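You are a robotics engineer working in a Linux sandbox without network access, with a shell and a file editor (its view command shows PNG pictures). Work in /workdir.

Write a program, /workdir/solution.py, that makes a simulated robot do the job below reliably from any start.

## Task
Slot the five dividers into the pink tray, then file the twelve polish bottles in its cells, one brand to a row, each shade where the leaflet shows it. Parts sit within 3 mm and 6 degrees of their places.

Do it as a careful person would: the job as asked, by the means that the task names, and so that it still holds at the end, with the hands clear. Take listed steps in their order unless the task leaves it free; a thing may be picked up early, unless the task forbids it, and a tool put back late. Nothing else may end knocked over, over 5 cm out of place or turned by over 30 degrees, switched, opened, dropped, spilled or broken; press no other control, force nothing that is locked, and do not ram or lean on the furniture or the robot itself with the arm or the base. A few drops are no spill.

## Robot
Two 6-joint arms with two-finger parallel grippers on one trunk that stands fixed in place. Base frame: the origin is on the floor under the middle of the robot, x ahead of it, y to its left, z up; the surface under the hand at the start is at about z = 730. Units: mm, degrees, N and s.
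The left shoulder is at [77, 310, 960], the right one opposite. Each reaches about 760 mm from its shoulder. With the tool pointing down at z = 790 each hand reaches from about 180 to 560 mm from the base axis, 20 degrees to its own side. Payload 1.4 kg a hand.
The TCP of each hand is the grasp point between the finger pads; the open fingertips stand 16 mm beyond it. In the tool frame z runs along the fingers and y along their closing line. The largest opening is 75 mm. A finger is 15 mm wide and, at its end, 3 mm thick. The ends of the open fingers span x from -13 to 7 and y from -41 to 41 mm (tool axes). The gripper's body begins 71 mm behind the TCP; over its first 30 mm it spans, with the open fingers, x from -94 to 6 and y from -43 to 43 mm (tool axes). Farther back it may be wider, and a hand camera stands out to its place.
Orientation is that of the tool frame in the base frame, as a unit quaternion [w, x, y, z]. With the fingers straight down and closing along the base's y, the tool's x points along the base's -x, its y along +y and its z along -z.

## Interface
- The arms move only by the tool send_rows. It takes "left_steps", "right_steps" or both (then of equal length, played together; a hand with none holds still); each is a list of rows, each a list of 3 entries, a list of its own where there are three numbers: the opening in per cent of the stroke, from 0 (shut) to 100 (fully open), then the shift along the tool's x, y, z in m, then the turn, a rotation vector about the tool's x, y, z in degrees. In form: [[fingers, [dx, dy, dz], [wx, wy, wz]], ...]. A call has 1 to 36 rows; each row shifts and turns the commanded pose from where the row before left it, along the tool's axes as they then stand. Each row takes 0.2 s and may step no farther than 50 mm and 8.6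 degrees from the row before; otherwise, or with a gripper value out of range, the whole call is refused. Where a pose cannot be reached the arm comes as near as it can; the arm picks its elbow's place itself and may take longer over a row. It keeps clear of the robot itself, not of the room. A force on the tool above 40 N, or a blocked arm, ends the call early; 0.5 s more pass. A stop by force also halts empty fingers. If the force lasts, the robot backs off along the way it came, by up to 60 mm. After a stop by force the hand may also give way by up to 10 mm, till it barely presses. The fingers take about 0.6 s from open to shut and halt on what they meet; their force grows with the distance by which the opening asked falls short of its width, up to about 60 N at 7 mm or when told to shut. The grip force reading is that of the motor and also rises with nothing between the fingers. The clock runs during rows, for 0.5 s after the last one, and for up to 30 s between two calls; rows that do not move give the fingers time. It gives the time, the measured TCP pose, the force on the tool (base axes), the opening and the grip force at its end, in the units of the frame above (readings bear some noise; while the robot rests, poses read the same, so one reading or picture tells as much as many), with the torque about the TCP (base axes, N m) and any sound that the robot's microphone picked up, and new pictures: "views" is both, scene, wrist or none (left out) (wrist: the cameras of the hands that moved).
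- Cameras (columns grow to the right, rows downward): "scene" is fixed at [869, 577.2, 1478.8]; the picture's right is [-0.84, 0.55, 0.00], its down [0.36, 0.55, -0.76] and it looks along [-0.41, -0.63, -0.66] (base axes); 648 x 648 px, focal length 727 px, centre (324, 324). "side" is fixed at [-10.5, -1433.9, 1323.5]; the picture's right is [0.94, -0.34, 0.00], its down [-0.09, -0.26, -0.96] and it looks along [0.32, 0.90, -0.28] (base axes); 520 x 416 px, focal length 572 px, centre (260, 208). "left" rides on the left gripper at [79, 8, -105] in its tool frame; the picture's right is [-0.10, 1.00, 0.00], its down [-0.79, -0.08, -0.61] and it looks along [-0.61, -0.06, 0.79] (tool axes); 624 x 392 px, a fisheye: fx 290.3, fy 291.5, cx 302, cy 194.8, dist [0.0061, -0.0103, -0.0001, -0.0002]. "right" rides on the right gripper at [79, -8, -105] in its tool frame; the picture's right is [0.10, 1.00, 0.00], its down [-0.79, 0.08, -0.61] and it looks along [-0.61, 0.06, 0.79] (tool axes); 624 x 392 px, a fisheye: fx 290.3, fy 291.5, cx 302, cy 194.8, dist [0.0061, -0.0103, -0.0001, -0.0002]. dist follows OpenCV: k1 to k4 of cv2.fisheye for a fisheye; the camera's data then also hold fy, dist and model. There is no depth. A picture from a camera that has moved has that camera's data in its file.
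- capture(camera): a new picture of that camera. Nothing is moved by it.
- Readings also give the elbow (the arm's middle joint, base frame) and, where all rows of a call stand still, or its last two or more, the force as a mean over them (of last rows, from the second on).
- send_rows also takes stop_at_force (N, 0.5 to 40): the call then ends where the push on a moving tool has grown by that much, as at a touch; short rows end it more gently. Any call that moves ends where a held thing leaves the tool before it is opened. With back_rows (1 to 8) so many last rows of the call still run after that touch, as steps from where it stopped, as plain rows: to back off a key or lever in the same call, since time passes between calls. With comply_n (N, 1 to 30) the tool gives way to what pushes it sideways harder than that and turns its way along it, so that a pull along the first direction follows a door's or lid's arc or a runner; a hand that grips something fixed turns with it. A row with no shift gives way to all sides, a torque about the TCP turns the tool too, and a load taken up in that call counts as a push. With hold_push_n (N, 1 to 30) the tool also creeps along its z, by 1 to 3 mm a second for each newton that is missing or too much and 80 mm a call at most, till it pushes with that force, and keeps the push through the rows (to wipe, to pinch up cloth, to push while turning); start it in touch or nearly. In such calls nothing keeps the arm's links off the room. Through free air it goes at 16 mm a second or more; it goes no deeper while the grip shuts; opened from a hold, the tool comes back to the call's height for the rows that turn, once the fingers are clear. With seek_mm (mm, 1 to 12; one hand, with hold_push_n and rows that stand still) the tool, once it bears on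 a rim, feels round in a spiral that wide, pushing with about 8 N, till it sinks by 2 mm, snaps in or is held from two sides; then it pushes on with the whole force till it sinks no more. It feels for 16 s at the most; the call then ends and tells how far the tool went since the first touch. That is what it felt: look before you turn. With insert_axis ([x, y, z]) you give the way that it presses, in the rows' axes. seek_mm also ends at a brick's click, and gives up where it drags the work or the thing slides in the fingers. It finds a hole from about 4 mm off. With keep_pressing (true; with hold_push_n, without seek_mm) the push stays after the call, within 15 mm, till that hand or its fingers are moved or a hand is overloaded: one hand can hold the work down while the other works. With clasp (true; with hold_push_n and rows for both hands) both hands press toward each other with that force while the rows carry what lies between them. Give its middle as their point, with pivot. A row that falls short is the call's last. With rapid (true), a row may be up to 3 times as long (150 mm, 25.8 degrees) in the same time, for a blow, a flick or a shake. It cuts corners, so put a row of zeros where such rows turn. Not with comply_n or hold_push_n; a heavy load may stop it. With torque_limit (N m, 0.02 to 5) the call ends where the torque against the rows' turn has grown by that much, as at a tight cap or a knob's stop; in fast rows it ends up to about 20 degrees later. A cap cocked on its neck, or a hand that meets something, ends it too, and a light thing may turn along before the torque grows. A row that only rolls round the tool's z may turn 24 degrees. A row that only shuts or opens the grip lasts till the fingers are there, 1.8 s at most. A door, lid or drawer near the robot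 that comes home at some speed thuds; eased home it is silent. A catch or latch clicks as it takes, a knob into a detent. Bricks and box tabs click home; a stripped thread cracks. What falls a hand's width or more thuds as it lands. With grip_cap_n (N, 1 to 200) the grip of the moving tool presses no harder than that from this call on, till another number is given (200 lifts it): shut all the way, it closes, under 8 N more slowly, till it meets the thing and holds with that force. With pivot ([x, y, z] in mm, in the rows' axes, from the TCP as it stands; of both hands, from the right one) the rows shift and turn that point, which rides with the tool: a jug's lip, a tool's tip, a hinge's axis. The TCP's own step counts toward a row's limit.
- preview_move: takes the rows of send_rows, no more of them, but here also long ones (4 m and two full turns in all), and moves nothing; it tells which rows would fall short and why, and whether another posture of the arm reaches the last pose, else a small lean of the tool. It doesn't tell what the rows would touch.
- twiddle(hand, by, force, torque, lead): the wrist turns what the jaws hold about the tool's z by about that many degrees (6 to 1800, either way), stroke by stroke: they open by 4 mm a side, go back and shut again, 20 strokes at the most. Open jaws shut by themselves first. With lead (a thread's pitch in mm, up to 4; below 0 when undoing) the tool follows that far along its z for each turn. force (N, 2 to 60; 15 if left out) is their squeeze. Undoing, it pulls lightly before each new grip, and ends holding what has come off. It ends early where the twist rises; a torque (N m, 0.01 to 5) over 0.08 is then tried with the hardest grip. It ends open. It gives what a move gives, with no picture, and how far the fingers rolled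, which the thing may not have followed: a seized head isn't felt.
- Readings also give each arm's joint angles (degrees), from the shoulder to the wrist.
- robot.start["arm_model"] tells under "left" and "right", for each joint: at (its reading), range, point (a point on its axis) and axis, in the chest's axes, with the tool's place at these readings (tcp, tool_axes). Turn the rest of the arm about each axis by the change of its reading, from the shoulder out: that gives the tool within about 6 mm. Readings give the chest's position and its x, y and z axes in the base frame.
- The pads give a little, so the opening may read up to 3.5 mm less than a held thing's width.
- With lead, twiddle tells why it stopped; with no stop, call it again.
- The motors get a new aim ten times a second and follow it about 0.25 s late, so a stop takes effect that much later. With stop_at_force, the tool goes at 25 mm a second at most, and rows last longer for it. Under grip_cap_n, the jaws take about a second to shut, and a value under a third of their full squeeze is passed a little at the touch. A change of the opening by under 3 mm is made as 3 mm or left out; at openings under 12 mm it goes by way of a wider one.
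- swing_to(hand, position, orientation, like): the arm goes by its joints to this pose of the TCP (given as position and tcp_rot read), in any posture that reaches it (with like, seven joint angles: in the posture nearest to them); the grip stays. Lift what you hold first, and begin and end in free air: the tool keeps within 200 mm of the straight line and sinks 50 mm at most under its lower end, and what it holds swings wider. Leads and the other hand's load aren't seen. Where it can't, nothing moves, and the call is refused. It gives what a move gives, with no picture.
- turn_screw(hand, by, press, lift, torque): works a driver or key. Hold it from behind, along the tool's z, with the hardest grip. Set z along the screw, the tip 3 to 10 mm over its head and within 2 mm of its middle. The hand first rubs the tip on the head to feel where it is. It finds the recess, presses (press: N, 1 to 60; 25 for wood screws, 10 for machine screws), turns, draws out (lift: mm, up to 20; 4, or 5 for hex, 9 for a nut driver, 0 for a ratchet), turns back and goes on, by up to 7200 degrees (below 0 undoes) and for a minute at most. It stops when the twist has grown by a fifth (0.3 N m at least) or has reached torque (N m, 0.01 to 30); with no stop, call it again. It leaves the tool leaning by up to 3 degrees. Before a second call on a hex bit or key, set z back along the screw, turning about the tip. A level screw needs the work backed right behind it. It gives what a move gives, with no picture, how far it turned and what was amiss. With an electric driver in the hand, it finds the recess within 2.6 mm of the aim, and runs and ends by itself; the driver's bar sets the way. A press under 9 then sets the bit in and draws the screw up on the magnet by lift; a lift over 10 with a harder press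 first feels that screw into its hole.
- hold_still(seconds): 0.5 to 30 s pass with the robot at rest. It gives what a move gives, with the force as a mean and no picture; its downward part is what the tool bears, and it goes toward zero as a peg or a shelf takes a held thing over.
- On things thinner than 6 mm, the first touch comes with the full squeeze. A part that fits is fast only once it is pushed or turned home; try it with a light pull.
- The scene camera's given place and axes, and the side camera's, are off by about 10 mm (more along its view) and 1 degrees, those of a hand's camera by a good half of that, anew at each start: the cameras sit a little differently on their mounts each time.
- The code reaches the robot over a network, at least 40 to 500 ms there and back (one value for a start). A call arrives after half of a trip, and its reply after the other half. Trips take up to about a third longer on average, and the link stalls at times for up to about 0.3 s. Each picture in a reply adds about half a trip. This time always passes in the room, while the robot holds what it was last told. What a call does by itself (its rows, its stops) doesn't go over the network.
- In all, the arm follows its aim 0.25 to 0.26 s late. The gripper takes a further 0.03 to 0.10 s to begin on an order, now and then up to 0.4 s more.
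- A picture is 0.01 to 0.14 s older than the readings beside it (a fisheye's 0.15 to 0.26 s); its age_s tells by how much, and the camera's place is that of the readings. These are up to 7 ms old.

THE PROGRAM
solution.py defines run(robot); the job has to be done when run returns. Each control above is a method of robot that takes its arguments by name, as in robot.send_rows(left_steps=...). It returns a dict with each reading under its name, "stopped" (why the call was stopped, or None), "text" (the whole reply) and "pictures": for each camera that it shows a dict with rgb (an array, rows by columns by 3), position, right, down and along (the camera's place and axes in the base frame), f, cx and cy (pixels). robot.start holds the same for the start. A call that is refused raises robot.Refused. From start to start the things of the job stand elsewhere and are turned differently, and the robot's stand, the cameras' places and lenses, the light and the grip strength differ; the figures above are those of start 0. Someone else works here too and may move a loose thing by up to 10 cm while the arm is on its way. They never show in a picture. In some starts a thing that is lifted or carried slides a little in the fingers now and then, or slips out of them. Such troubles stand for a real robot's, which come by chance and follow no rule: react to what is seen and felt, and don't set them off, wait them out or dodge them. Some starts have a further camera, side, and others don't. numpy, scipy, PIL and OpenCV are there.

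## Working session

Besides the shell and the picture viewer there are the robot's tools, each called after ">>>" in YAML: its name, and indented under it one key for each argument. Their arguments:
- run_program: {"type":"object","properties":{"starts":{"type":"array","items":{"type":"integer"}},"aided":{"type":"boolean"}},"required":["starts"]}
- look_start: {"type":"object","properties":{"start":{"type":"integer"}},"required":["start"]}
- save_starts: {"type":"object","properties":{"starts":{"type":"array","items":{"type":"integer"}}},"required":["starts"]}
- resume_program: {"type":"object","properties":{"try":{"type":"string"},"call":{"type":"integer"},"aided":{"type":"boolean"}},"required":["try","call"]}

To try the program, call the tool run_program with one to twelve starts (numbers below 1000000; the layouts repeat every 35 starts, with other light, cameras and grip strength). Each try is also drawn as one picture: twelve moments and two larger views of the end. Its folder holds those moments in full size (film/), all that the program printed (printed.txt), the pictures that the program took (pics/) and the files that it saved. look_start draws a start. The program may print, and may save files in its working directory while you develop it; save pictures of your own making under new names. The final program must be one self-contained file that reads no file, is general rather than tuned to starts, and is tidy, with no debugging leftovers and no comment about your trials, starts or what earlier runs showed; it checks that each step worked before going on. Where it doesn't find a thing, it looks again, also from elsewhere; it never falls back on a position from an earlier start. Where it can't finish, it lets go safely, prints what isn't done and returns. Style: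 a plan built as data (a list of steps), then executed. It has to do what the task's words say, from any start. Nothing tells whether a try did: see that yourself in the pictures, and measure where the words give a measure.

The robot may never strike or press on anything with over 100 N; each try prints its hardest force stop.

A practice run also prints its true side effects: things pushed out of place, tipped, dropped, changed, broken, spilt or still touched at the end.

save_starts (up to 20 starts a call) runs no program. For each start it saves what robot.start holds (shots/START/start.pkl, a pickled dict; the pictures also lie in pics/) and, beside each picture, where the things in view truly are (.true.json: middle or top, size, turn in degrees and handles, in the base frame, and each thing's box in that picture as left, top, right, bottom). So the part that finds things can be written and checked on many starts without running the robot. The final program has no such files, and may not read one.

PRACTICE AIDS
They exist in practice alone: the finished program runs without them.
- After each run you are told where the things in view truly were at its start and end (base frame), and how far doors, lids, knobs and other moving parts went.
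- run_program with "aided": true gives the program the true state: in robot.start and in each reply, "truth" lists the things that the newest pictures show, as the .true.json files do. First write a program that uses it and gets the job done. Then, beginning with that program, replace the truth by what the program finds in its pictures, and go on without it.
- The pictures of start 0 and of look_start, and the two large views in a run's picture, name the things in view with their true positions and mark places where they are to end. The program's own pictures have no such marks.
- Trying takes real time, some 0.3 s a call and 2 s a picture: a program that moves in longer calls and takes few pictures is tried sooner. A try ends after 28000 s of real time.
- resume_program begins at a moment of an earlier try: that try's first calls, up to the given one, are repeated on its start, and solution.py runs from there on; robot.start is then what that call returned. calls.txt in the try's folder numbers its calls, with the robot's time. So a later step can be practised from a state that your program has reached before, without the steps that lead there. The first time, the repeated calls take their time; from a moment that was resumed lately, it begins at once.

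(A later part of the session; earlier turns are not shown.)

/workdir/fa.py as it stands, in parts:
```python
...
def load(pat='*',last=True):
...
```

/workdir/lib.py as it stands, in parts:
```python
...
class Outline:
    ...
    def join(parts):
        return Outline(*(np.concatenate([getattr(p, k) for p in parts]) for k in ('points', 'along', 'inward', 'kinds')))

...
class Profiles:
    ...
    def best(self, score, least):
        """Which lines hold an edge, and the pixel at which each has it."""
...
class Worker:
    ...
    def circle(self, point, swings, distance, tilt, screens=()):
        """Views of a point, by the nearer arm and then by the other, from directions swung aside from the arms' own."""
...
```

View /workdir/runs/042_start415/film.png

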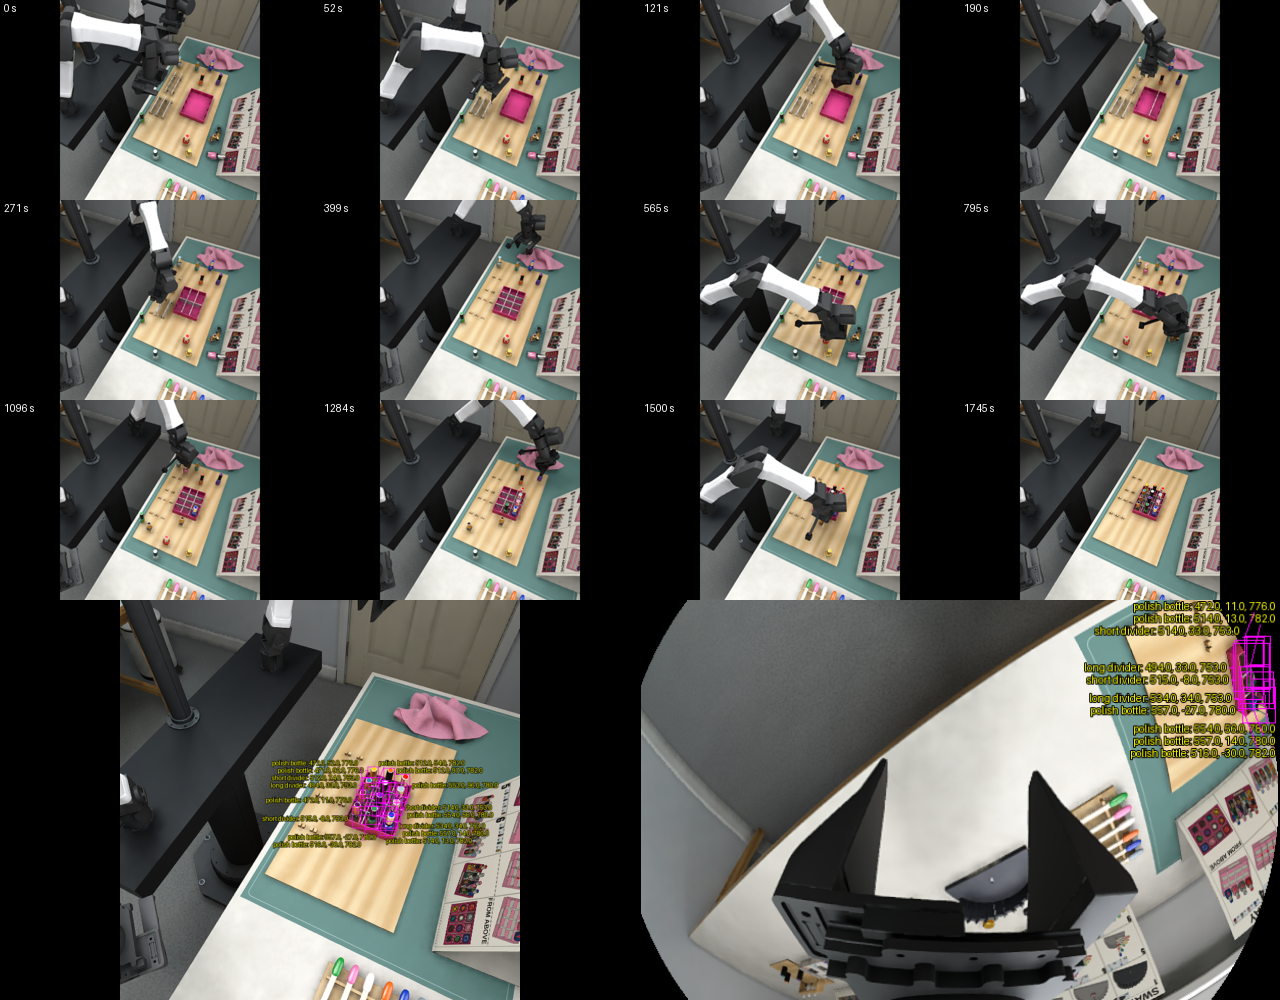

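```bash
cd /workdir && for d in runs/041_start4* runs/042_start4*; do echo $d $(ls $d/pics/*.png | tail -4 | xargs -n1 basename) $(ls $d/film | tail -1); done; tail -12 runs/042_start415/calls.txt | cut -c1-200; cat runs/042_start415/pics/$(ls runs/042_start415/pics | grep json | tail -1)
```

```text
runs/041_start409 572_right.png 576_right.png 581_left.png 584_left.png 11_1267s.png
runs/041_start410 510_left.png 512_left.png 516_right.png 519_right.png 11_1078s.png
runs/041_start411 450_right.png 452_right.png 457_left.png 459_left.png 11_996s.png
runs/041_start412 504_right.png 508_right.png 512_left.png 515_left.png 11_1124s.png
runs/041_start413 658_right.png 660_right.png 665_left.png 668_left.png 11_1410s.png
runs/041_start414 645_left.png 648_left.png 652_right.png 655_right.png 11_1455s.png
runs/042_start415 673_left.png 676_left.png 680_right.png 683_right.png 11_1745s.png
runs/042_start416 605_left.png 608_left.png 612_right.png 615_right.png 11_1500s.png
runs/042_start417 671_right.png 673_right.png 679_left.png 682_left.png 11_1492s.png
runs/042_start418 738_left.png 740_left.png 744_right.png 746_right.png 11_1589s.png
runs/042_start419 635_left.png 638_left.png 640_left.png 642_left.png 11_1538s.png
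runs/042_start420 535_left.png 538_left.png 542_right.png 545_right.png 11_1191s.png
618 1708.5 s send_rows
619 1710.0 s send_rows
620 1710.4 s capture
621 1716.2 s send_rows
622 1717.4 s swing_to
623 1723.1 s send_rows
624 1723.6 s capture
625 1732.3 s send_rows
626 1734.3 s send_rows
627 1734.7 s capture
628 1743.3 s send_rows
629 1744.5 s swing_to
{"position": [463.0, -27.0, 963.5], "right": [-0.7944, -0.4854, -0.365], "down": [-0.6071, 0.6524, 0.4537], "along": [0.0179, 0.5821, -0.813], "f": 290.3, "cx": 302.0, "cy": 194.8, "fy": 291.5, "dist": [0.0061, -0.0103, -0.0001, -0.0002], "model": "fisheye", "age_s": 0.211}
```

```bash
cd /workdir && cat > m_end.py <<'EOF'
"""montage of the last close views of the tray, reprojected as a pinhole looking at the tray's middle"""
import sys,glob,json,numpy as np,cv2
C={409:(502,37),410:(450,85),411:(401,-14),412:(516,-69),413:(515,-69),414:(501,137),415:(514,33),416:(517,36),417:(502,-19),418:(451,38),419:(502,36),420:(516,-12)}
def view(p,c,n=320,half=125):
    j=json.load(open(p[:-4]+'.json'));im=cv2.imread(p);o=np.array(j['position']);t=np.array([*c,775.])
    a=t-o;d=np.linalg.norm(a);a/=d;r=np.cross(a,[0,0,1.]);r/=np.linalg.norm(r);dn=np.cross(a,r)
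    u,v=np.meshgrid(np.linspace(-half,half,n),np.linspace(-half,half,n));P=a*d+u[...,None]*r+v[...,None]*dn
    x,y,z=[P@np.array(j[k]) for k in('right','down','along')];rr=np.hypot(x,y);th=np.arctan2(rr,z);k=j['dist']
    td=th*(1+k[0]*th**2+k[1]*th**4+k[2]*th**6+k[3]*th**8)
    out=cv2.remap(im,(j['cx']+j['f']*td*x/rr).astype('f4'),(j['cy']+j['fy']*td*y/rr).astype('f4'),cv2.INTER_CUBIC)
    return out,o-t
def sheet(starts,name):
    rows=[]
    for s in starts:
        d=glob.glob('runs/04[12]_start%d'%s)[0];ps=sorted(glob.glob(d+'/pics/*.png'),key=lambda p:int(p.split('/')[-1].split('_')[0]))[-4:];row=[]
        for p in ps:
            im,o=view(p,C[s]);cv2.putText(im,'%d %s %d,%d,%d'%(s,p.split('/')[-1][:-4],*o),(3,14),0,.45,(0,255,255),1);row.append(im)
        rows.append(np.hstack(row))
    cv2.imwrite(name,np.vstack(rows))
sheet(range(409,413),'end_a.png');sheet(range(413,417),'end_b.png');sheet(range(417,421),'end_c.png')
EOF
python3 m_end.py
```

```text
(no output)
```

View /workdir/end_a.png

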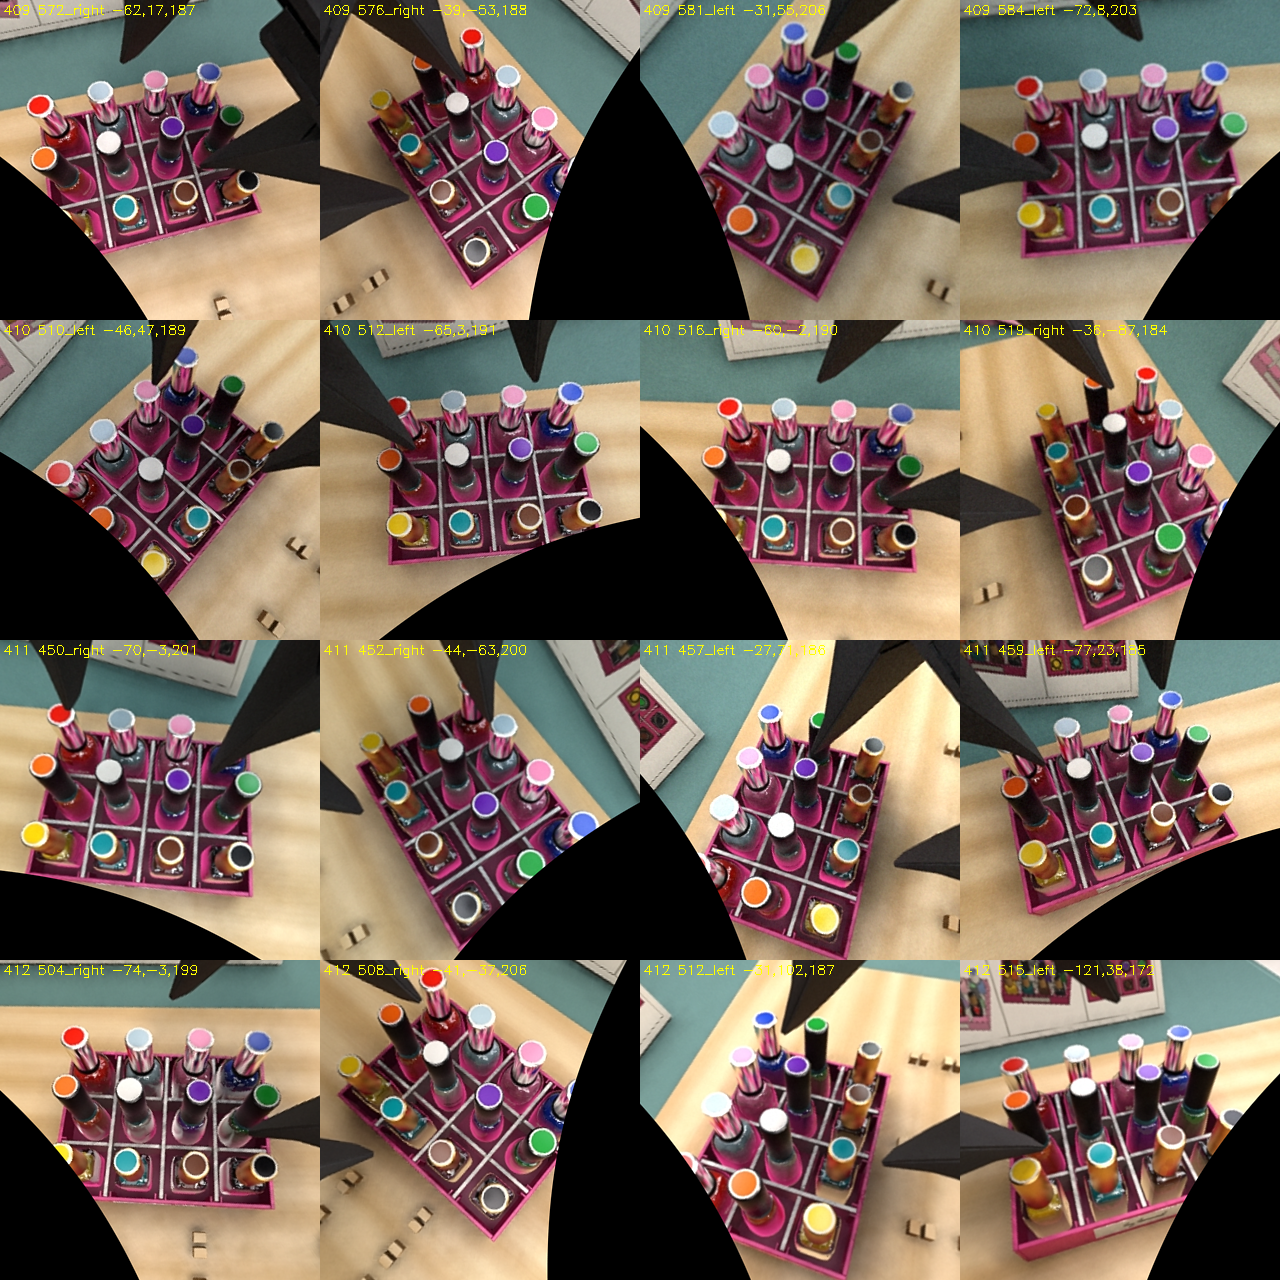

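View /workdir/end_b.png

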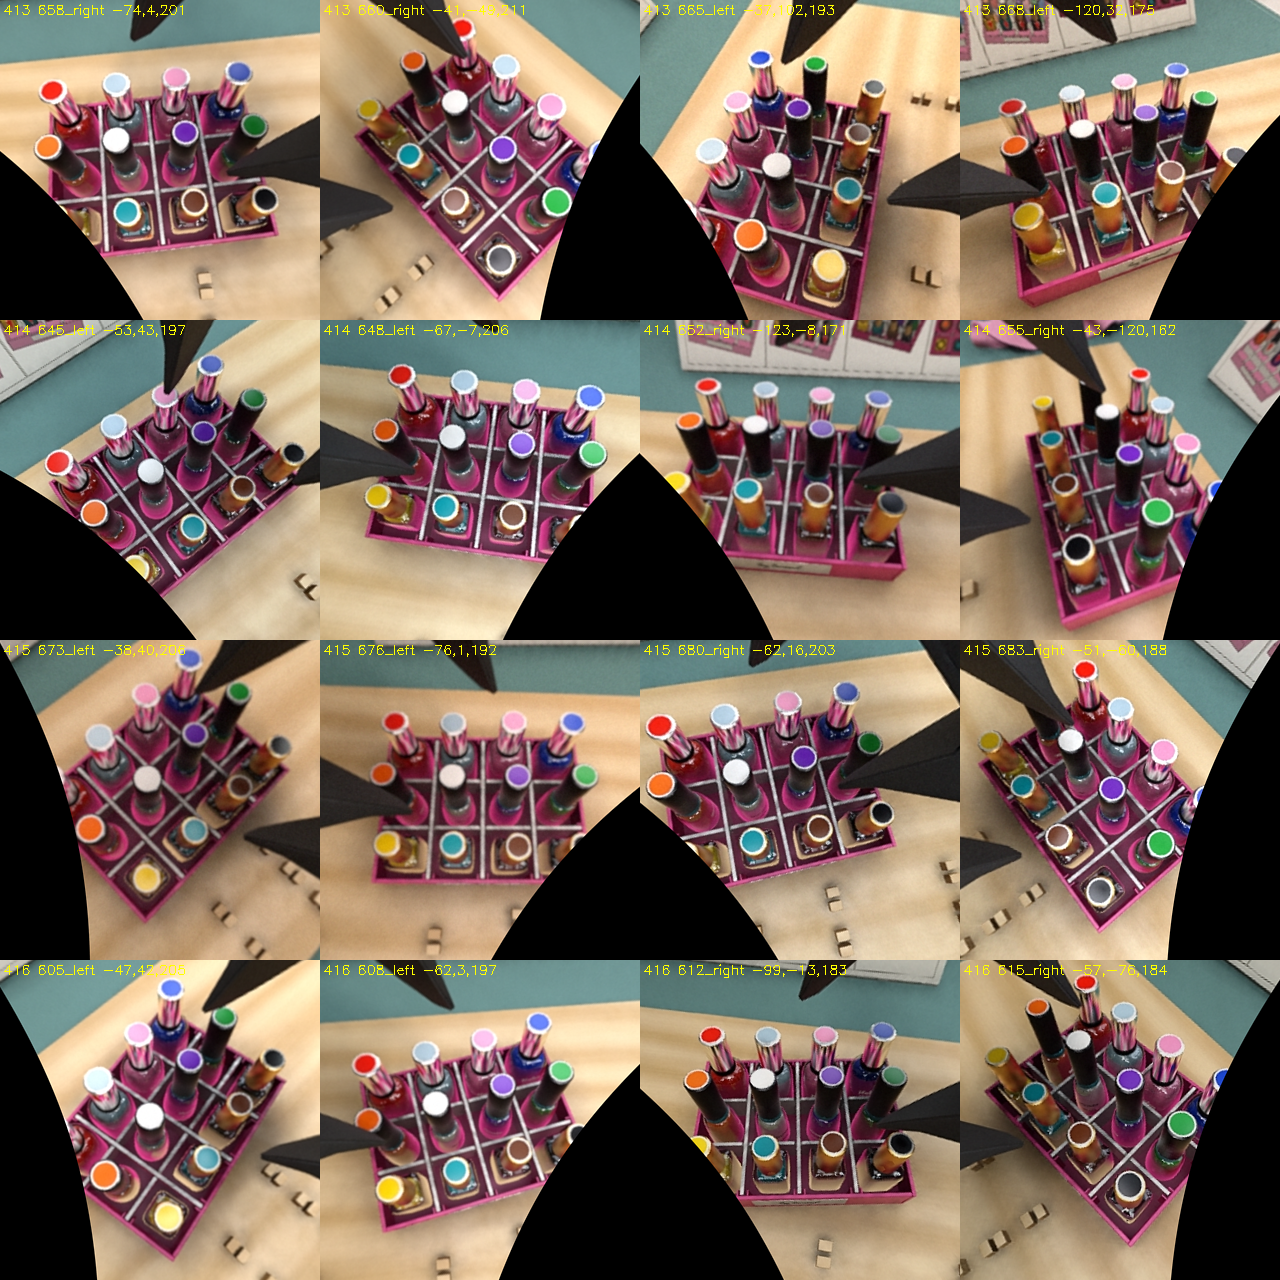

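View /workdir/end_c.png

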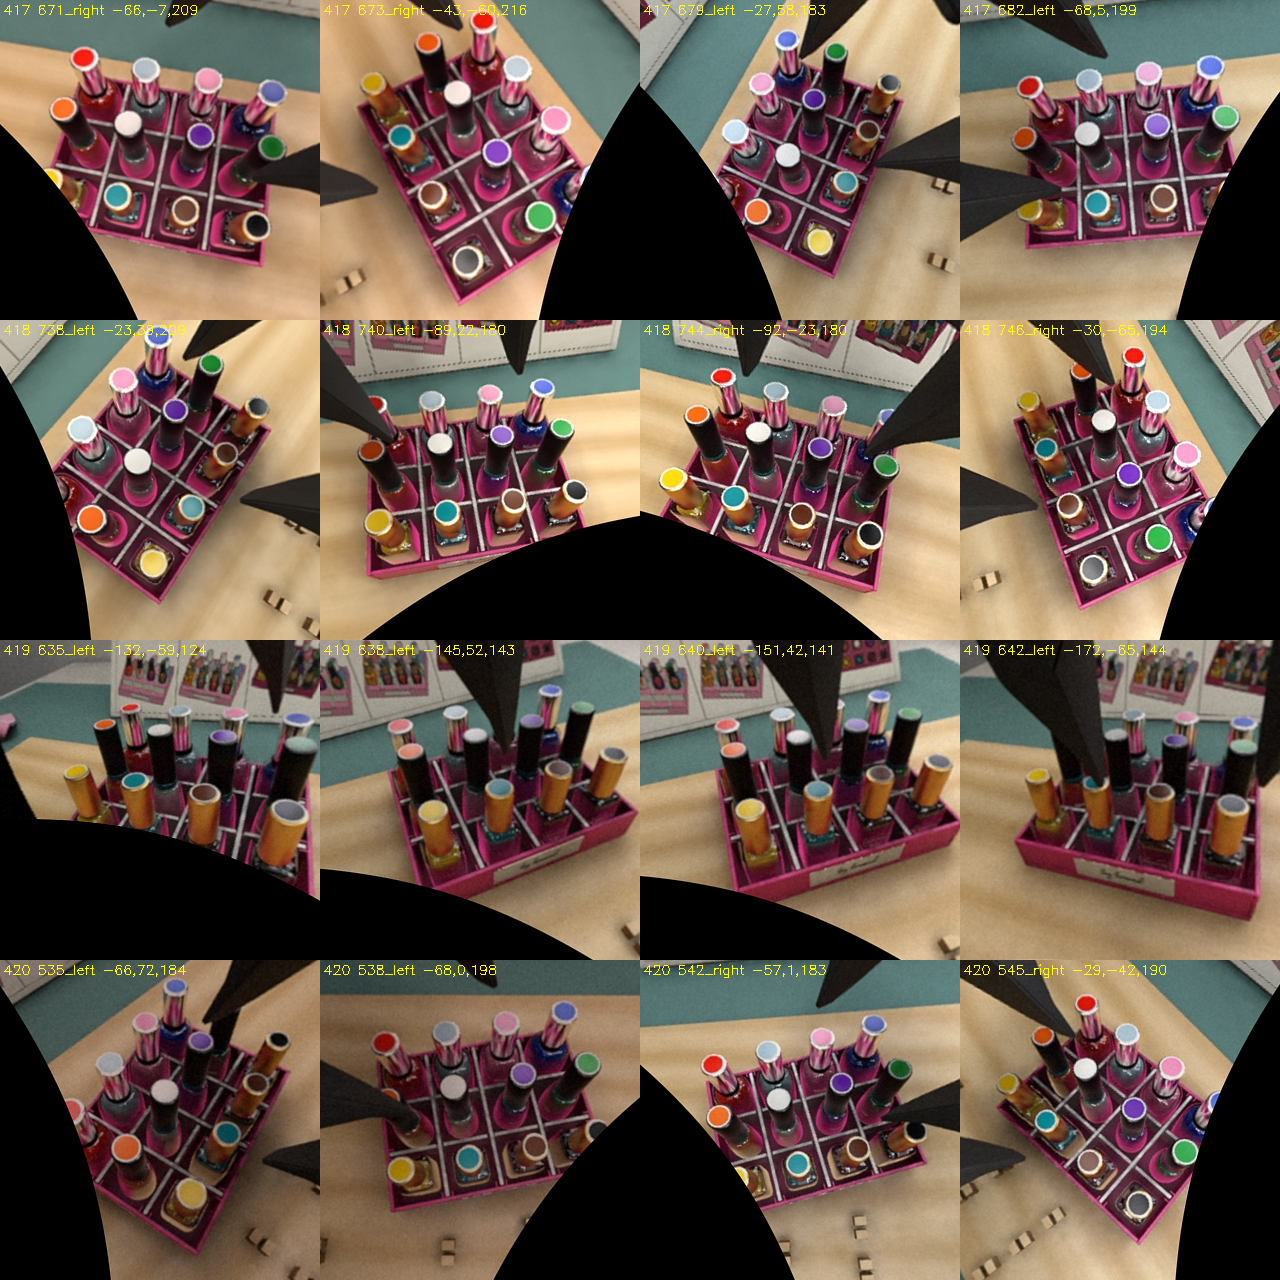

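```bash
cd /workdir && export OMP_NUM_THREADS=1 OPENBLAS_NUM_THREADS=1 && grep -n -i -A8 "^BRANDS\|^class Brand\|^Brand" solution.py | head -50
cat > truths.txt <<'EOF'
409: 522 37 -90;482 37 -90;502 -4 180;502 37 0;502 77 0;543 99 91;545 57 -91;545 17 -88;542 -23 91;502 99;503 58;504 16;503 -25;462 99 -89;462 57 0;462 17 89
410: 430 85 -90;470 85 -90;449 43 0;450 126 0;450 85 0;490 145 -90;491 106 -90;491 64 90;490 23 -90;450 148;449 105;449 65;449 23;410 146 88;408 107 -91;408 63 91
411: 421 -14 -90;380 -14 -90;401 -55 0;400 27 0;401 -14 0;441 46 -90;441 6 -91;441 -34 -90;442 -76 91;401 47;401 7;400 -35;401 -77;362 48 0;359 6 -1;360 -34 180
412: 536 -69 -92;495 -68 -92;515 -109 179;517 -27 179;516 -69 178;557 -7 -92;557 -51 88;557 -92 -92;555 -130 -90;519 -8;518 -48;517 -90;515 -130;479 -5 -1;476 -47 -92;474 -88 -1
413: 535 -69 -89;495 -69 -90;515 -28 180;515 -69 180;516 -110 -179;556 -9 90;557 -50 -91;557 -89 -89;556 -131 -89;515 -8;515 -48;515 -89;515 -131;475 -7 0;474 -50 180;476 -90 -179
414: 521 137 -90;480 137 -90;501 178 0;501 137 0;500 96 0;542 199 91;542 157 89;540 117 -91;541 76 91;500 198;501 158;501 116;500 75;462 199 0;460 157 0;461 116 -179
415: 534 34 91;494 33 -88;514 33 1;512 74 1;515 -8 -178;553 96 91;554 56 -89;557 14 91;557 -27 94;512 97;512 54;514 13;516 -30;471 92 91;472 52 -89;472 11 -89
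416: 537 40 -80;497 33 -80;524 -4 -169;517 36 10;510 77 10;547 103 101;552 64 101;559 23 -80;569 -17 -80;506 98;513 58;521 15;528 -23;466 89 -168;473 49 -80;482 9 99
417: 522 -19 -91;481 -19 -91;501 -60 180;502 22 -1;502 -19 179;543 41 89;543 1 -91;542 -40 89;541 -81 89;504 42;502 2;502 -40;502 -81;462 43 -1;461 1 89;460 -39 179
418: 471 38 -90;431 37 -90;451 -4 0;451 38 0;451 79 0;492 100 -91;491 60 -91;492 17 -88;493 -23 -90;452 99;451 58;452 18;452 -24;410 99 91;410 59 -179;411 17 -90
419: 522 36 -90;481 36 -90;502 36 0;502 -4 0;502 77 0;542 99 89;543 56 89;544 15 -90;542 -26 90;503 98;502 56;502 15;502 -27;461 98 0;463 57 88;463 16 -91
420: 496 -15 -79;535 -7 -79;523 -51 -169;516 -12 -169;508 29 11;544 55 100;552 16 -80;560 -24 -80;568 -63 102;503 48;512 10;520 -33;528 -73;464 41 -168;471 0 -79;478 -40 -79
EOF
grep -n -i "shoulder\|disc\|cap_r\|radius" solution.py | head -30
```

```text
1229:class Brand:
1230-    """The make of a bottle: its size, its droop when it lies, the white ring on its top, its parts and their colours."""
1231-
1232-    def __init__(self, size, turns, droop, ring, parts, tones):
1233-        self.half, self.height, self.droop = np.array(size[:2]) / 2, size[2], droop
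1234-        self.turns, self.parts, self.tones = turns, parts, tones
1235-        self.neck, self.width = parts['cap'][0, 2], 2 * parts['cap'][0, 0]
1236-        circle = heading(np.arange(0, 360, 18.0))
1237-        self.ring = Outline(ring[0] * circle + ring[1] * Z, np.cross(Z, circle), -circle, np.full(len(circle), 'ring'))
134:def shoulder(side):
141:    moves = [shift(shoulder(side)) @ turn(2, side * q[0]),
166:    reach = W[..., :3, 3] - shoulder(side)
522:    """Balls (x, y, z, radius) that fill a finger, from its pad outward."""
525:        radius = max(2.0, np.interp(-z, -FINGER_OUTER[:, 2], FINGER_OUTER[:, 1]) / 2)
526:        front, back = 6.5 - radius, np.interp(-z, [-16, 30, 55], [-6, -50, -94]) + 1.4 * radius
527:        balls += [[x, radius, z, radius] for x in np.linspace(front, back, int((front - back) / max(8, 2 * radius)) + 2)]
577:        stand = lever(tool[..., :3, 3] - shoulder(self.side))[..., :5]
876:    """A box whose upright edges are rounded; with the full radius it is a cylinder."""
879:    radius: float = 0.0
882:    def upright(half, bottom, top, radius=0.0, at=(0, 0)):
883:        return Solid(shift([*at, (bottom + top) / 2]), np.array([*half, (top - bottom) / 2]), radius)
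886:        return Solid(T @ self.pose, self.half, self.radius)
890:        a, b, high = over[..., 0] + self.radius, over[..., 1] + self.radius, over[..., 2]
891:        wide = np.hypot(np.maximum(a, 0), np.maximum(b, 0)) + np.minimum(np.maximum(a, b), 0) - self.radius
896:        radius = max(self.half.min(), 4.0)
897:        spans = np.maximum(self.half - 0.75 * radius, 0) * (self.half > 1.2 * radius)
898:        centres = grid(*(np.linspace(-s, s, int(np.ceil(s / radius)) + 1) for s in spans))
899:        return carried(self.pose, np.c_[centres, np.full(len(centres), radius)])
919:         *(Solid.upright((48, 48), 850, 1050, 48, shoulder(side)[:2]) for side in (-1, 1))]
1500:    height, radius, angle, share = shape.brand.marks.T
1502:    ahead, aside = (radius[:, None] * heading(angle)).T[:2, :, None]
1542:        liquid, cap, _, disc = shape.odds
1544:        return self.peaks(body * self.evidence(cap, 790, 2) * (self.evidence(disc, 733 + shape.brand.height, 2) + 0.1), 10)
1647:        inward = -heading(bearing(pose[:3, 3] - shoulder(arm.side)))
1665:    return backward(arm.side, hand_pose(shoulder(arm.side) + 290 * heading(outward) + 20 * Z, outward))
1860:    def free_spots(self, thing, radius):
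1861:        """Points on the board with nothing else within a radius."""
1864:        return points[(clearance(balls, self.solids(thing)[2:], 99) > radius) & ~self.table.in_tray(points)]
2090:        for arm in sorted(self.arms, key=lambda arm: np.linalg.norm(point - shoulder(arm.side)) - 60 * (arm is self.busy)):
```

```bash
cd /workdir && sed -n 1238,1285p solution.py
```

```text
        marks = [np.vstack([grid([16, 24, 31], [0.7 * self.half[0]], [-50, 0, 50], [0.06]),
                            grid([16, 28], [self.half[1] + 3], [-90, 90], [-0.06])]),
                 grid(self.neck + np.array([5, 15, 25]), [self.width / 2], [-40, 0, 40], [0.035 * ('cap' in tones)]),
                 grid([self.neck - 2], [self.width / 2], [-50, 0, 50], [0.06 * ('collar' in tones)]),
                 grid([self.height], [3], [0, 120, 240], [0.07])]
        self.marks, self.mark_parts = np.vstack(marks), np.repeat(range(len(marks)), [len(part) for part in marks])
        girth = self.half[1] * (1.12 if 'glass' in parts else 1)
        self.solids = [Solid.upright((girth, girth), 0, self.neck - 3, girth),
                       Solid.upright((self.width / 2,) * 2, self.neck - 3, self.height, self.width / 2)]

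    def standing_grips(self):
        azimuth, tilt = grid(np.arange(0, 360, 10), [-20, -10, 0, 10, 20, 28, 35, 41, 47, 53]).T
        poses = pinch((self.height - 12) * Z, azimuth, tilt, 11)
        return Grips(poses, poses, np.full(len(poses), self.width), np.abs(tilt - 15) / 15)

    def lying_grips(self):
        """Pinches on the cap or the body of a bottle that lies with its x downward; the fingertips alone reach a far one."""
        rolls, caps = [-24, -12, 0, 12, 24], [self.height - 12, self.neck + 12]
        usual = grid([*caps, 28, 17, 7], [-1, 1], rolls, np.r_[-50:41:10, 45, 49, 53], [7, 2], [0], [13])
        by_the_foot = grid([17, 7], [1], rolls, [45, 49, 53, 56], [2], [5], [13])
        from_the_side = grid(caps, [-1, 1], [-39, -35, 35, 39], np.arange(-20, 41, 10), [2], [0], [7])
        height, flip, roll, tilt, beyond, lift, play = np.vstack([usual, by_the_foot, from_the_side]).T
        on_cap = height > self.neck
        poses = pinch(np.c_[-lift, 0 * lift, height], 90 - 90 * flip + roll, tilt + 90 * flip, beyond)
        cost = np.abs(roll) / 8 + (7 - beyond + lift + 13 - play) / 2 + ~on_cap * (2 + (28 - height) / 10)
        grips = Grips(poses, poses, np.where(on_cap, self.width, 2 * self.half[1]), cost, play)
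        return grips[~on_cap | (clearance(carried(poses, hand_balls(0, self.width)), self.solids[:1]) > 0)]


BLACK_TONE = tone((22, 18, 15), (0.6, 1, 1.6), glare=(0, 0.1))
SILVER = Brand((31, 33, 80), (0, 180), 1, (8.1, 79.4), {
    'glass': hull_points([(0.3, 15.65), (10, 15.8), (22, 16.15), (32, 15.4), (39, 13), (43, 10)], (5, 3.7, 3.4, 3.4, 2.6, 2), 0.943),
    'liquid': hull_points([(7.8, 10.5), (20, 13.1), (30, 14.1), (36, 13.7), (43.6, 9.3)], 2.65, 0.94),
    'collar': hull_points([(44.8, 10), (48.5, 10)]),
    'cap': hull_points([(48.5, 9), (79.3, 9)])}, {'collar': BLACK_TONE})
BLACK = Brand((29, 29, 84), range(0, 360, 15), 4, (7, 84), {
    'liquid': hull_points([(5.2, 10.5), (14, 10.9), (24, 10.5), (34, 10), (39.4, 6.3)]),
    'collar': hull_points([(40, 8.7), (44, 8.7)]),
    'cap': hull_points([(44, 8.4), (83.5, 8.4)])}, {'collar': tone((50, 110, 110), (0.6, 1, 1.3)), 'cap': BLACK_TONE})
GOLD = Brand((26, 26, 72), range(0, 360, 90), 0, (7, 72), {
    'glass': hull_points([(0.7, 12.05), (22, 12.35), (33, 12.3), (36, 11.5), (38.5, 8)], 7),
    'liquid': hull_points([(7.6, 6.5), (20, 9.5), (28, 10.1), (32, 10.1), (36, 7)], 4),
    'cap': hull_points([(38.6, 8.5), (71.5, 8.5)])}, {'cap': tone((150, 95, 30), (0.6, 0.8, 1, 1.25, 1.5), glare=(0, 0.15))})


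class Bottle:
    """One shade of a brand."""
    ends, tolerance = grid([0], [0], [0, 25]), (2.0, 4)
```

```bash
cd /workdir && export OMP_NUM_THREADS=1 OPENBLAS_NUM_THREADS=1 && cat > m_black.py <<'EOF'
"""measure the black bottle in the last close views: camera fitted to the eleven true cap tops, then the twelfth ring is sought"""
import glob,json,numpy as np,cv2
from scipy.spatial.transform import Rotation as Rot
from scipy.optimize import least_squares
from scipy.ndimage import map_coordinates as mc
def wrap(a,p): return (a+p/2)%p-p/2
TOP=np.array([819.4]*4+[824.]*4+[812.]*4);RING=np.array([8.5]*4+[7.7]*4+[7.7]*4)
COL=np.array([(230,20,20),(170,190,205),(235,140,190),(70,90,220),(240,110,30),(230,225,225),(110,50,200),(40,170,70),(235,200,30),(20,150,160),(130,80,55)],float)
ang=np.radians(np.arange(0,360,12));CIR=np.c_[np.cos(ang),np.sin(ang),0*ang]
def proj(j,x,P):
    R=np.array([j[k] for k in('right','down','along')]);q=(P-np.array(j['position'])-x[3:])@(Rot.from_rotvec(x[:3],degrees=True).as_matrix()@R).T
    r=np.hypot(q[...,0],q[...,1]);th=np.arctan2(r,q[...,2]);k=j['dist'];td=th*(1+k[0]*th**2+k[1]*th**4+k[2]*th**6+k[3]*th**8)
    return np.stack([j['cx']+j['f']*td*q[...,0]/r,j['cy']+j['fy']*td*q[...,1]/r],-1)
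def at(im,uv): return mc(im,[uv[...,1],uv[...,0]],order=1)
def ring(g,j,x,c,r,span,step):
    d=np.array([(a,b,0) for a in np.arange(-span,span+.01,step) for b in np.arange(-span,span+.01,step)])
    v=[at(g,proj(j,x,(c+d)[:,None]+rr*CIR)) for rr in(r-2.2,r,r+1.8)];s=np.minimum(v[1]-v[2],90).mean(1)+.7*np.minimum(v[1]-v[0],90).mean(1);i=s.argmax()
    return c+d[i],s[i]
tiles=[]
for l in open('truths.txt'):
    s,r=l.split(':');P=[[float(v) for v in p.split()] for p in r.split(';')]
    c=np.mean([p[:2] for p in P[:5]],0);yaw=np.mean([wrap(p[2]-90,180) for p in P[:2]]*2+[wrap(p[2],180) for p in P[2:5]]);a=np.radians(yaw);R=np.array([[np.cos(a),-np.sin(a)],[np.sin(a),np.cos(a)]])
    cell=c+R@[-41,-61.5];C=np.c_[np.array([p[:2] for p in P[5:]]+[cell]),TOP];out=[];best=None
    for p in sorted(glob.glob(glob.glob('runs/04[12]_start'+s)[0]+'/pics/*.png'),key=lambda p:int(p.split('/')[-1].split('_')[0]))[-(8 if s=='419' else 4):]:
        if not('left' in p or 'right' in p): continue
        j=json.load(open(p[:-4]+'.json'));im=cv2.imread(p)[...,::-1].astype('f4');g=im.min(2);b=cv2.GaussianBlur(im,(0,0),2.5)
        def fit(x):
            uv=proj(j,x,C[:11]);col=np.stack([at(b[...,k],uv) for k in range(3)],-1)
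            return np.exp(-np.linalg.norm(col-COL,axis=1)**2/2/60**2).sum()
        X=[np.array([u,v,w,0,0,0.]) for u in np.arange(-9,9.1,1) for v in np.arange(-9,9.1,1) for w in(-5,-2.5,0,2.5,5)];x=max(X,key=fit)
        for span in(5,3,2):
            F=[ring(g,j,x,C[i],RING[i],span,span/10) for i in range(11)];ok=np.array([f[1]>35 for f in F])
            if ok.sum()<6: break
            uv=proj(j,x,np.array([f[0] for f in F]))
            x=least_squares(lambda y:np.r_[(proj(j,y,C[:11])-uv)[ok].ravel(),y[3:]/8],x,loss='soft_l1').x
        else:
            res=np.sqrt(np.mean([np.sum((F[i][0]-C[i])**2) for i in range(11) if ok[i]]));q,sc=ring(g,j,x,C[11],RING[11],7,.2)
            if sc>45 and res<1.2:
                e=(q[:2]-cell)@R;out.append((e,res));off=np.linalg.norm((np.array(j['position'])+x[3:]-q)[:2])
                if best is None or off<best[0]: best=(off,p,j,x,q)
    e=np.median([o[0] for o in out],0) if out else np.full(2,np.nan)
    print(s,'black off %.1f mm (%.1f, %.1f)'%(np.linalg.norm(e),*e),' views:',' '.join('(%.1f,%.1f|%.1f)'%(*o[0],o[1]) for o in out),'nearest',best and int(best[0]))
    t=np.zeros((320,320,3),'u1')
    if best:
        off,p,j,x,q=best;u,v=np.meshgrid(np.linspace(26,-26,320),np.linspace(26,-26,320));W=np.dstack([np.dstack([v,u])@R.T+q[:2],np.full(u.shape,773.)])
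        uv=proj(j,x,W).astype('f4');t=cv2.remap(cv2.imread(p),uv[...,0],uv[...,1],cv2.INTER_CUBIC);t=(255*(t/255.)**.65).astype('u1')
        h=int(13.6*320/52)
        for sx in(-1,1):
            for k in range(-h+10,h-9,14): cv2.circle(t,(160+sx*h,160+k),1,(0,255,0),-1);cv2.circle(t,(160+k,160+sx*h),1,(0,255,0),-1)
    cv2.putText(t,s,(4,16),0,.55,(0,255,255),1);tiles.append(t)
cv2.imwrite('end_black.png',np.vstack([np.hstack(tiles[i:i+4]) for i in(0,4,8)]))
EOF
timeout 550 python3 m_black.py
```

```text
409 black off 1.5 mm (-1.4, -0.6)  views: (-1.4,-0.6|0.5) (-1.4,-1.2|0.4) (-1.2,-0.4|0.4) nearest 10
410 black off 1.7 mm (-0.8, 1.5)  views: (-0.6,1.6|0.6) (-1.0,1.6|0.3) (-1.2,1.2|0.4) (-0.4,1.4|0.5) nearest 31
411 black off 0.6 mm (0.4, -0.4)  views: (0.2,-0.4|0.5) (0.4,-0.4|0.6) (0.8,-0.8|0.5) (0.4,0.0|0.6) nearest 6
412 black off 1.3 mm (0.9, -0.9)  views: (0.8,0.2|0.6) (1.2,-0.8|0.5) (1.0,-1.0|0.6) (0.8,-1.0|0.6) nearest 12
413 black off 2.5 mm (-2.3, -1.0)  views: (-2.2,-0.8|0.4) (-2.4,-1.2|0.3) (-2.0,-0.8|1.0) (-2.6,-1.4|0.6) nearest 13
414 black off 1.6 mm (-1.4, -0.8)  views: (-1.4,-0.8|0.4) (-1.6,-0.8|0.6) (-1.4,-0.4|0.5) nearest 55
415 black off 1.4 mm (-1.4, 0.1)  views: (-1.4,0.2|0.4) (-1.4,0.4|0.4) (-1.4,0.0|0.5) (-1.2,-0.2|0.3) nearest 9
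416 black off 0.3 mm (-0.0, 0.3)  views: (-0.1,0.4|0.5) (-0.5,0.7|0.5) (0.0,0.2|0.5) (0.2,0.2|0.5) nearest 24
417 black off 1.0 mm (-1.0, -0.0)  views: (-1.0,0.2|0.5) (-1.0,-0.2|0.4) nearest 8
418 black off 1.0 mm (1.0, -0.3)  views: (1.0,-0.6|0.4) (1.0,0.4|0.4) (0.8,-0.2|0.4) (1.2,-0.4|0.5) nearest 10
419 black off 1.1 mm (0.4, 1.0)  views: (0.2,1.0|0.6) (0.4,0.8|0.5) (0.4,1.2|0.5) nearest 26
420 black off 0.6 mm (0.1, -0.6)  views: (0.1,-0.6|0.6) (-0.3,-0.6|0.4) (0.5,-0.7|0.6) nearest 11
```

View /workdir/end_black.png

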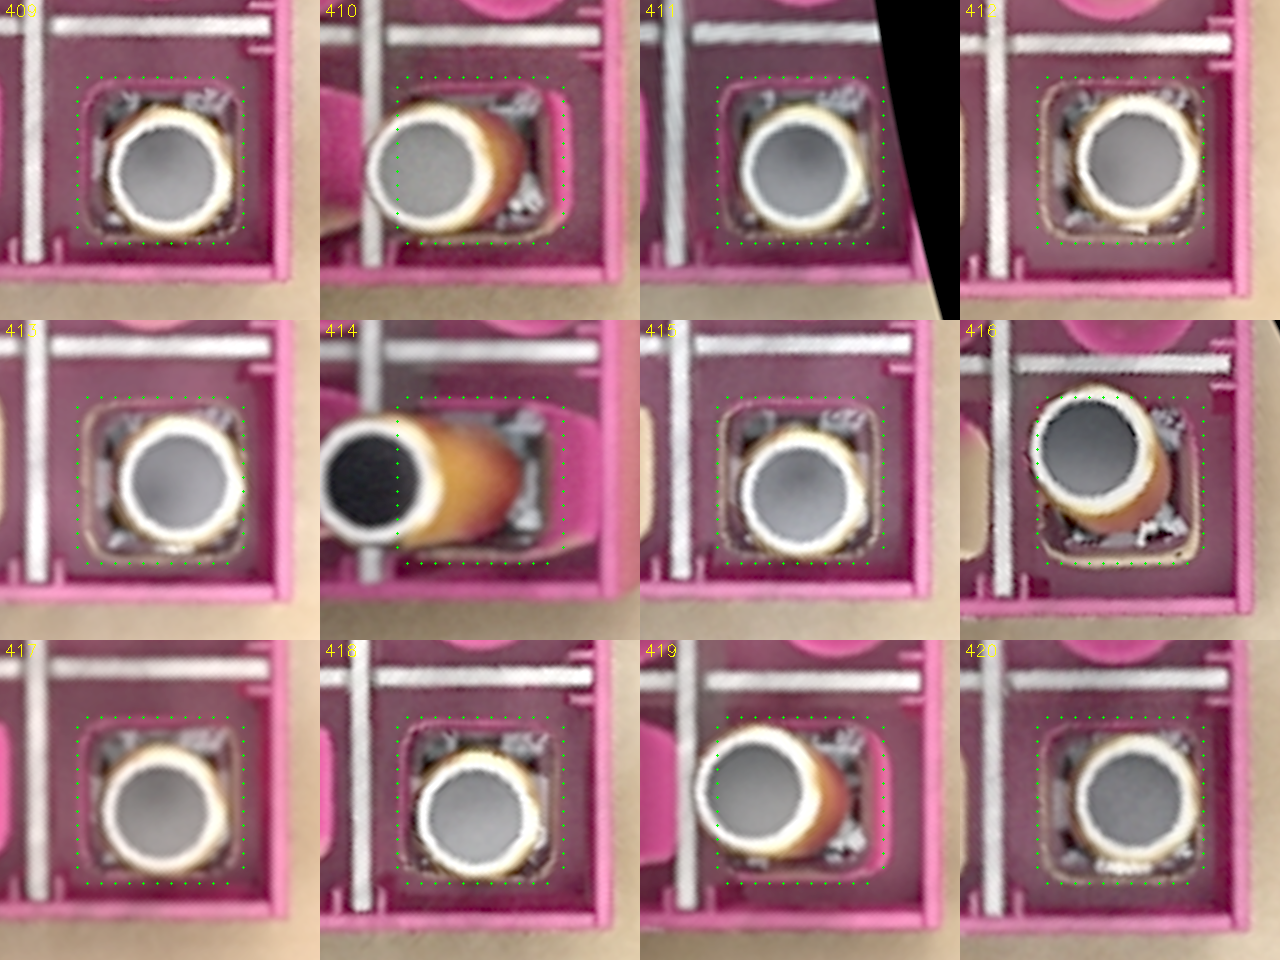

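```bash
cd /workdir && md5sum solution.py runs/04[12]_start*/solution.py | cut -c1-32 | sort | uniq -c; grep -n "open(\|pickle\|imread\|imwrite\|np.load\|np.save\|truth" solution.py | head; grep -n "^import\|^from" solution.py; for s in 409 413 417 418; do echo == $s; grep -n -i "thud\|sound\|stopped" runs/04?_start$s/calls.txt runs/04?_start$s/printed.txt | cut -c1-220 | head -5; done
```

```text
     13 99257c9e9b625a7b0aad123ae8ad4a66
7:import copy
8:import itertools
9:from contextlib import contextmanager, suppress
10:from dataclasses import dataclass, field
12:import cv2
13:import numpy as np
14:from scipy.linalg import block_diag
15:from scipy.spatial.transform import Rotation
== 409
runs/041_start409/printed.txt:1:Trouble: the right arm stopped short: stopped in row 6 (right hand): the held thing left the tool; the commanded pose is now the measured one
== 413
runs/041_start413/printed.txt:1:Trouble: the left arm stopped short: stopped in row 7 (left hand): the held thing left the tool; the commanded pose is now the measured one
== 417
runs/042_start417/printed.txt:3:Trouble: the right arm stopped short: stopped in row 6 (right hand): the held thing left the tool; the commanded pose is now the measured one
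== 418
runs/042_start418/printed.txt:2:Trouble: the right arm stopped short: stopped in row 6 (right hand): the held thing left the tool; the commanded pose is now the measured one
```

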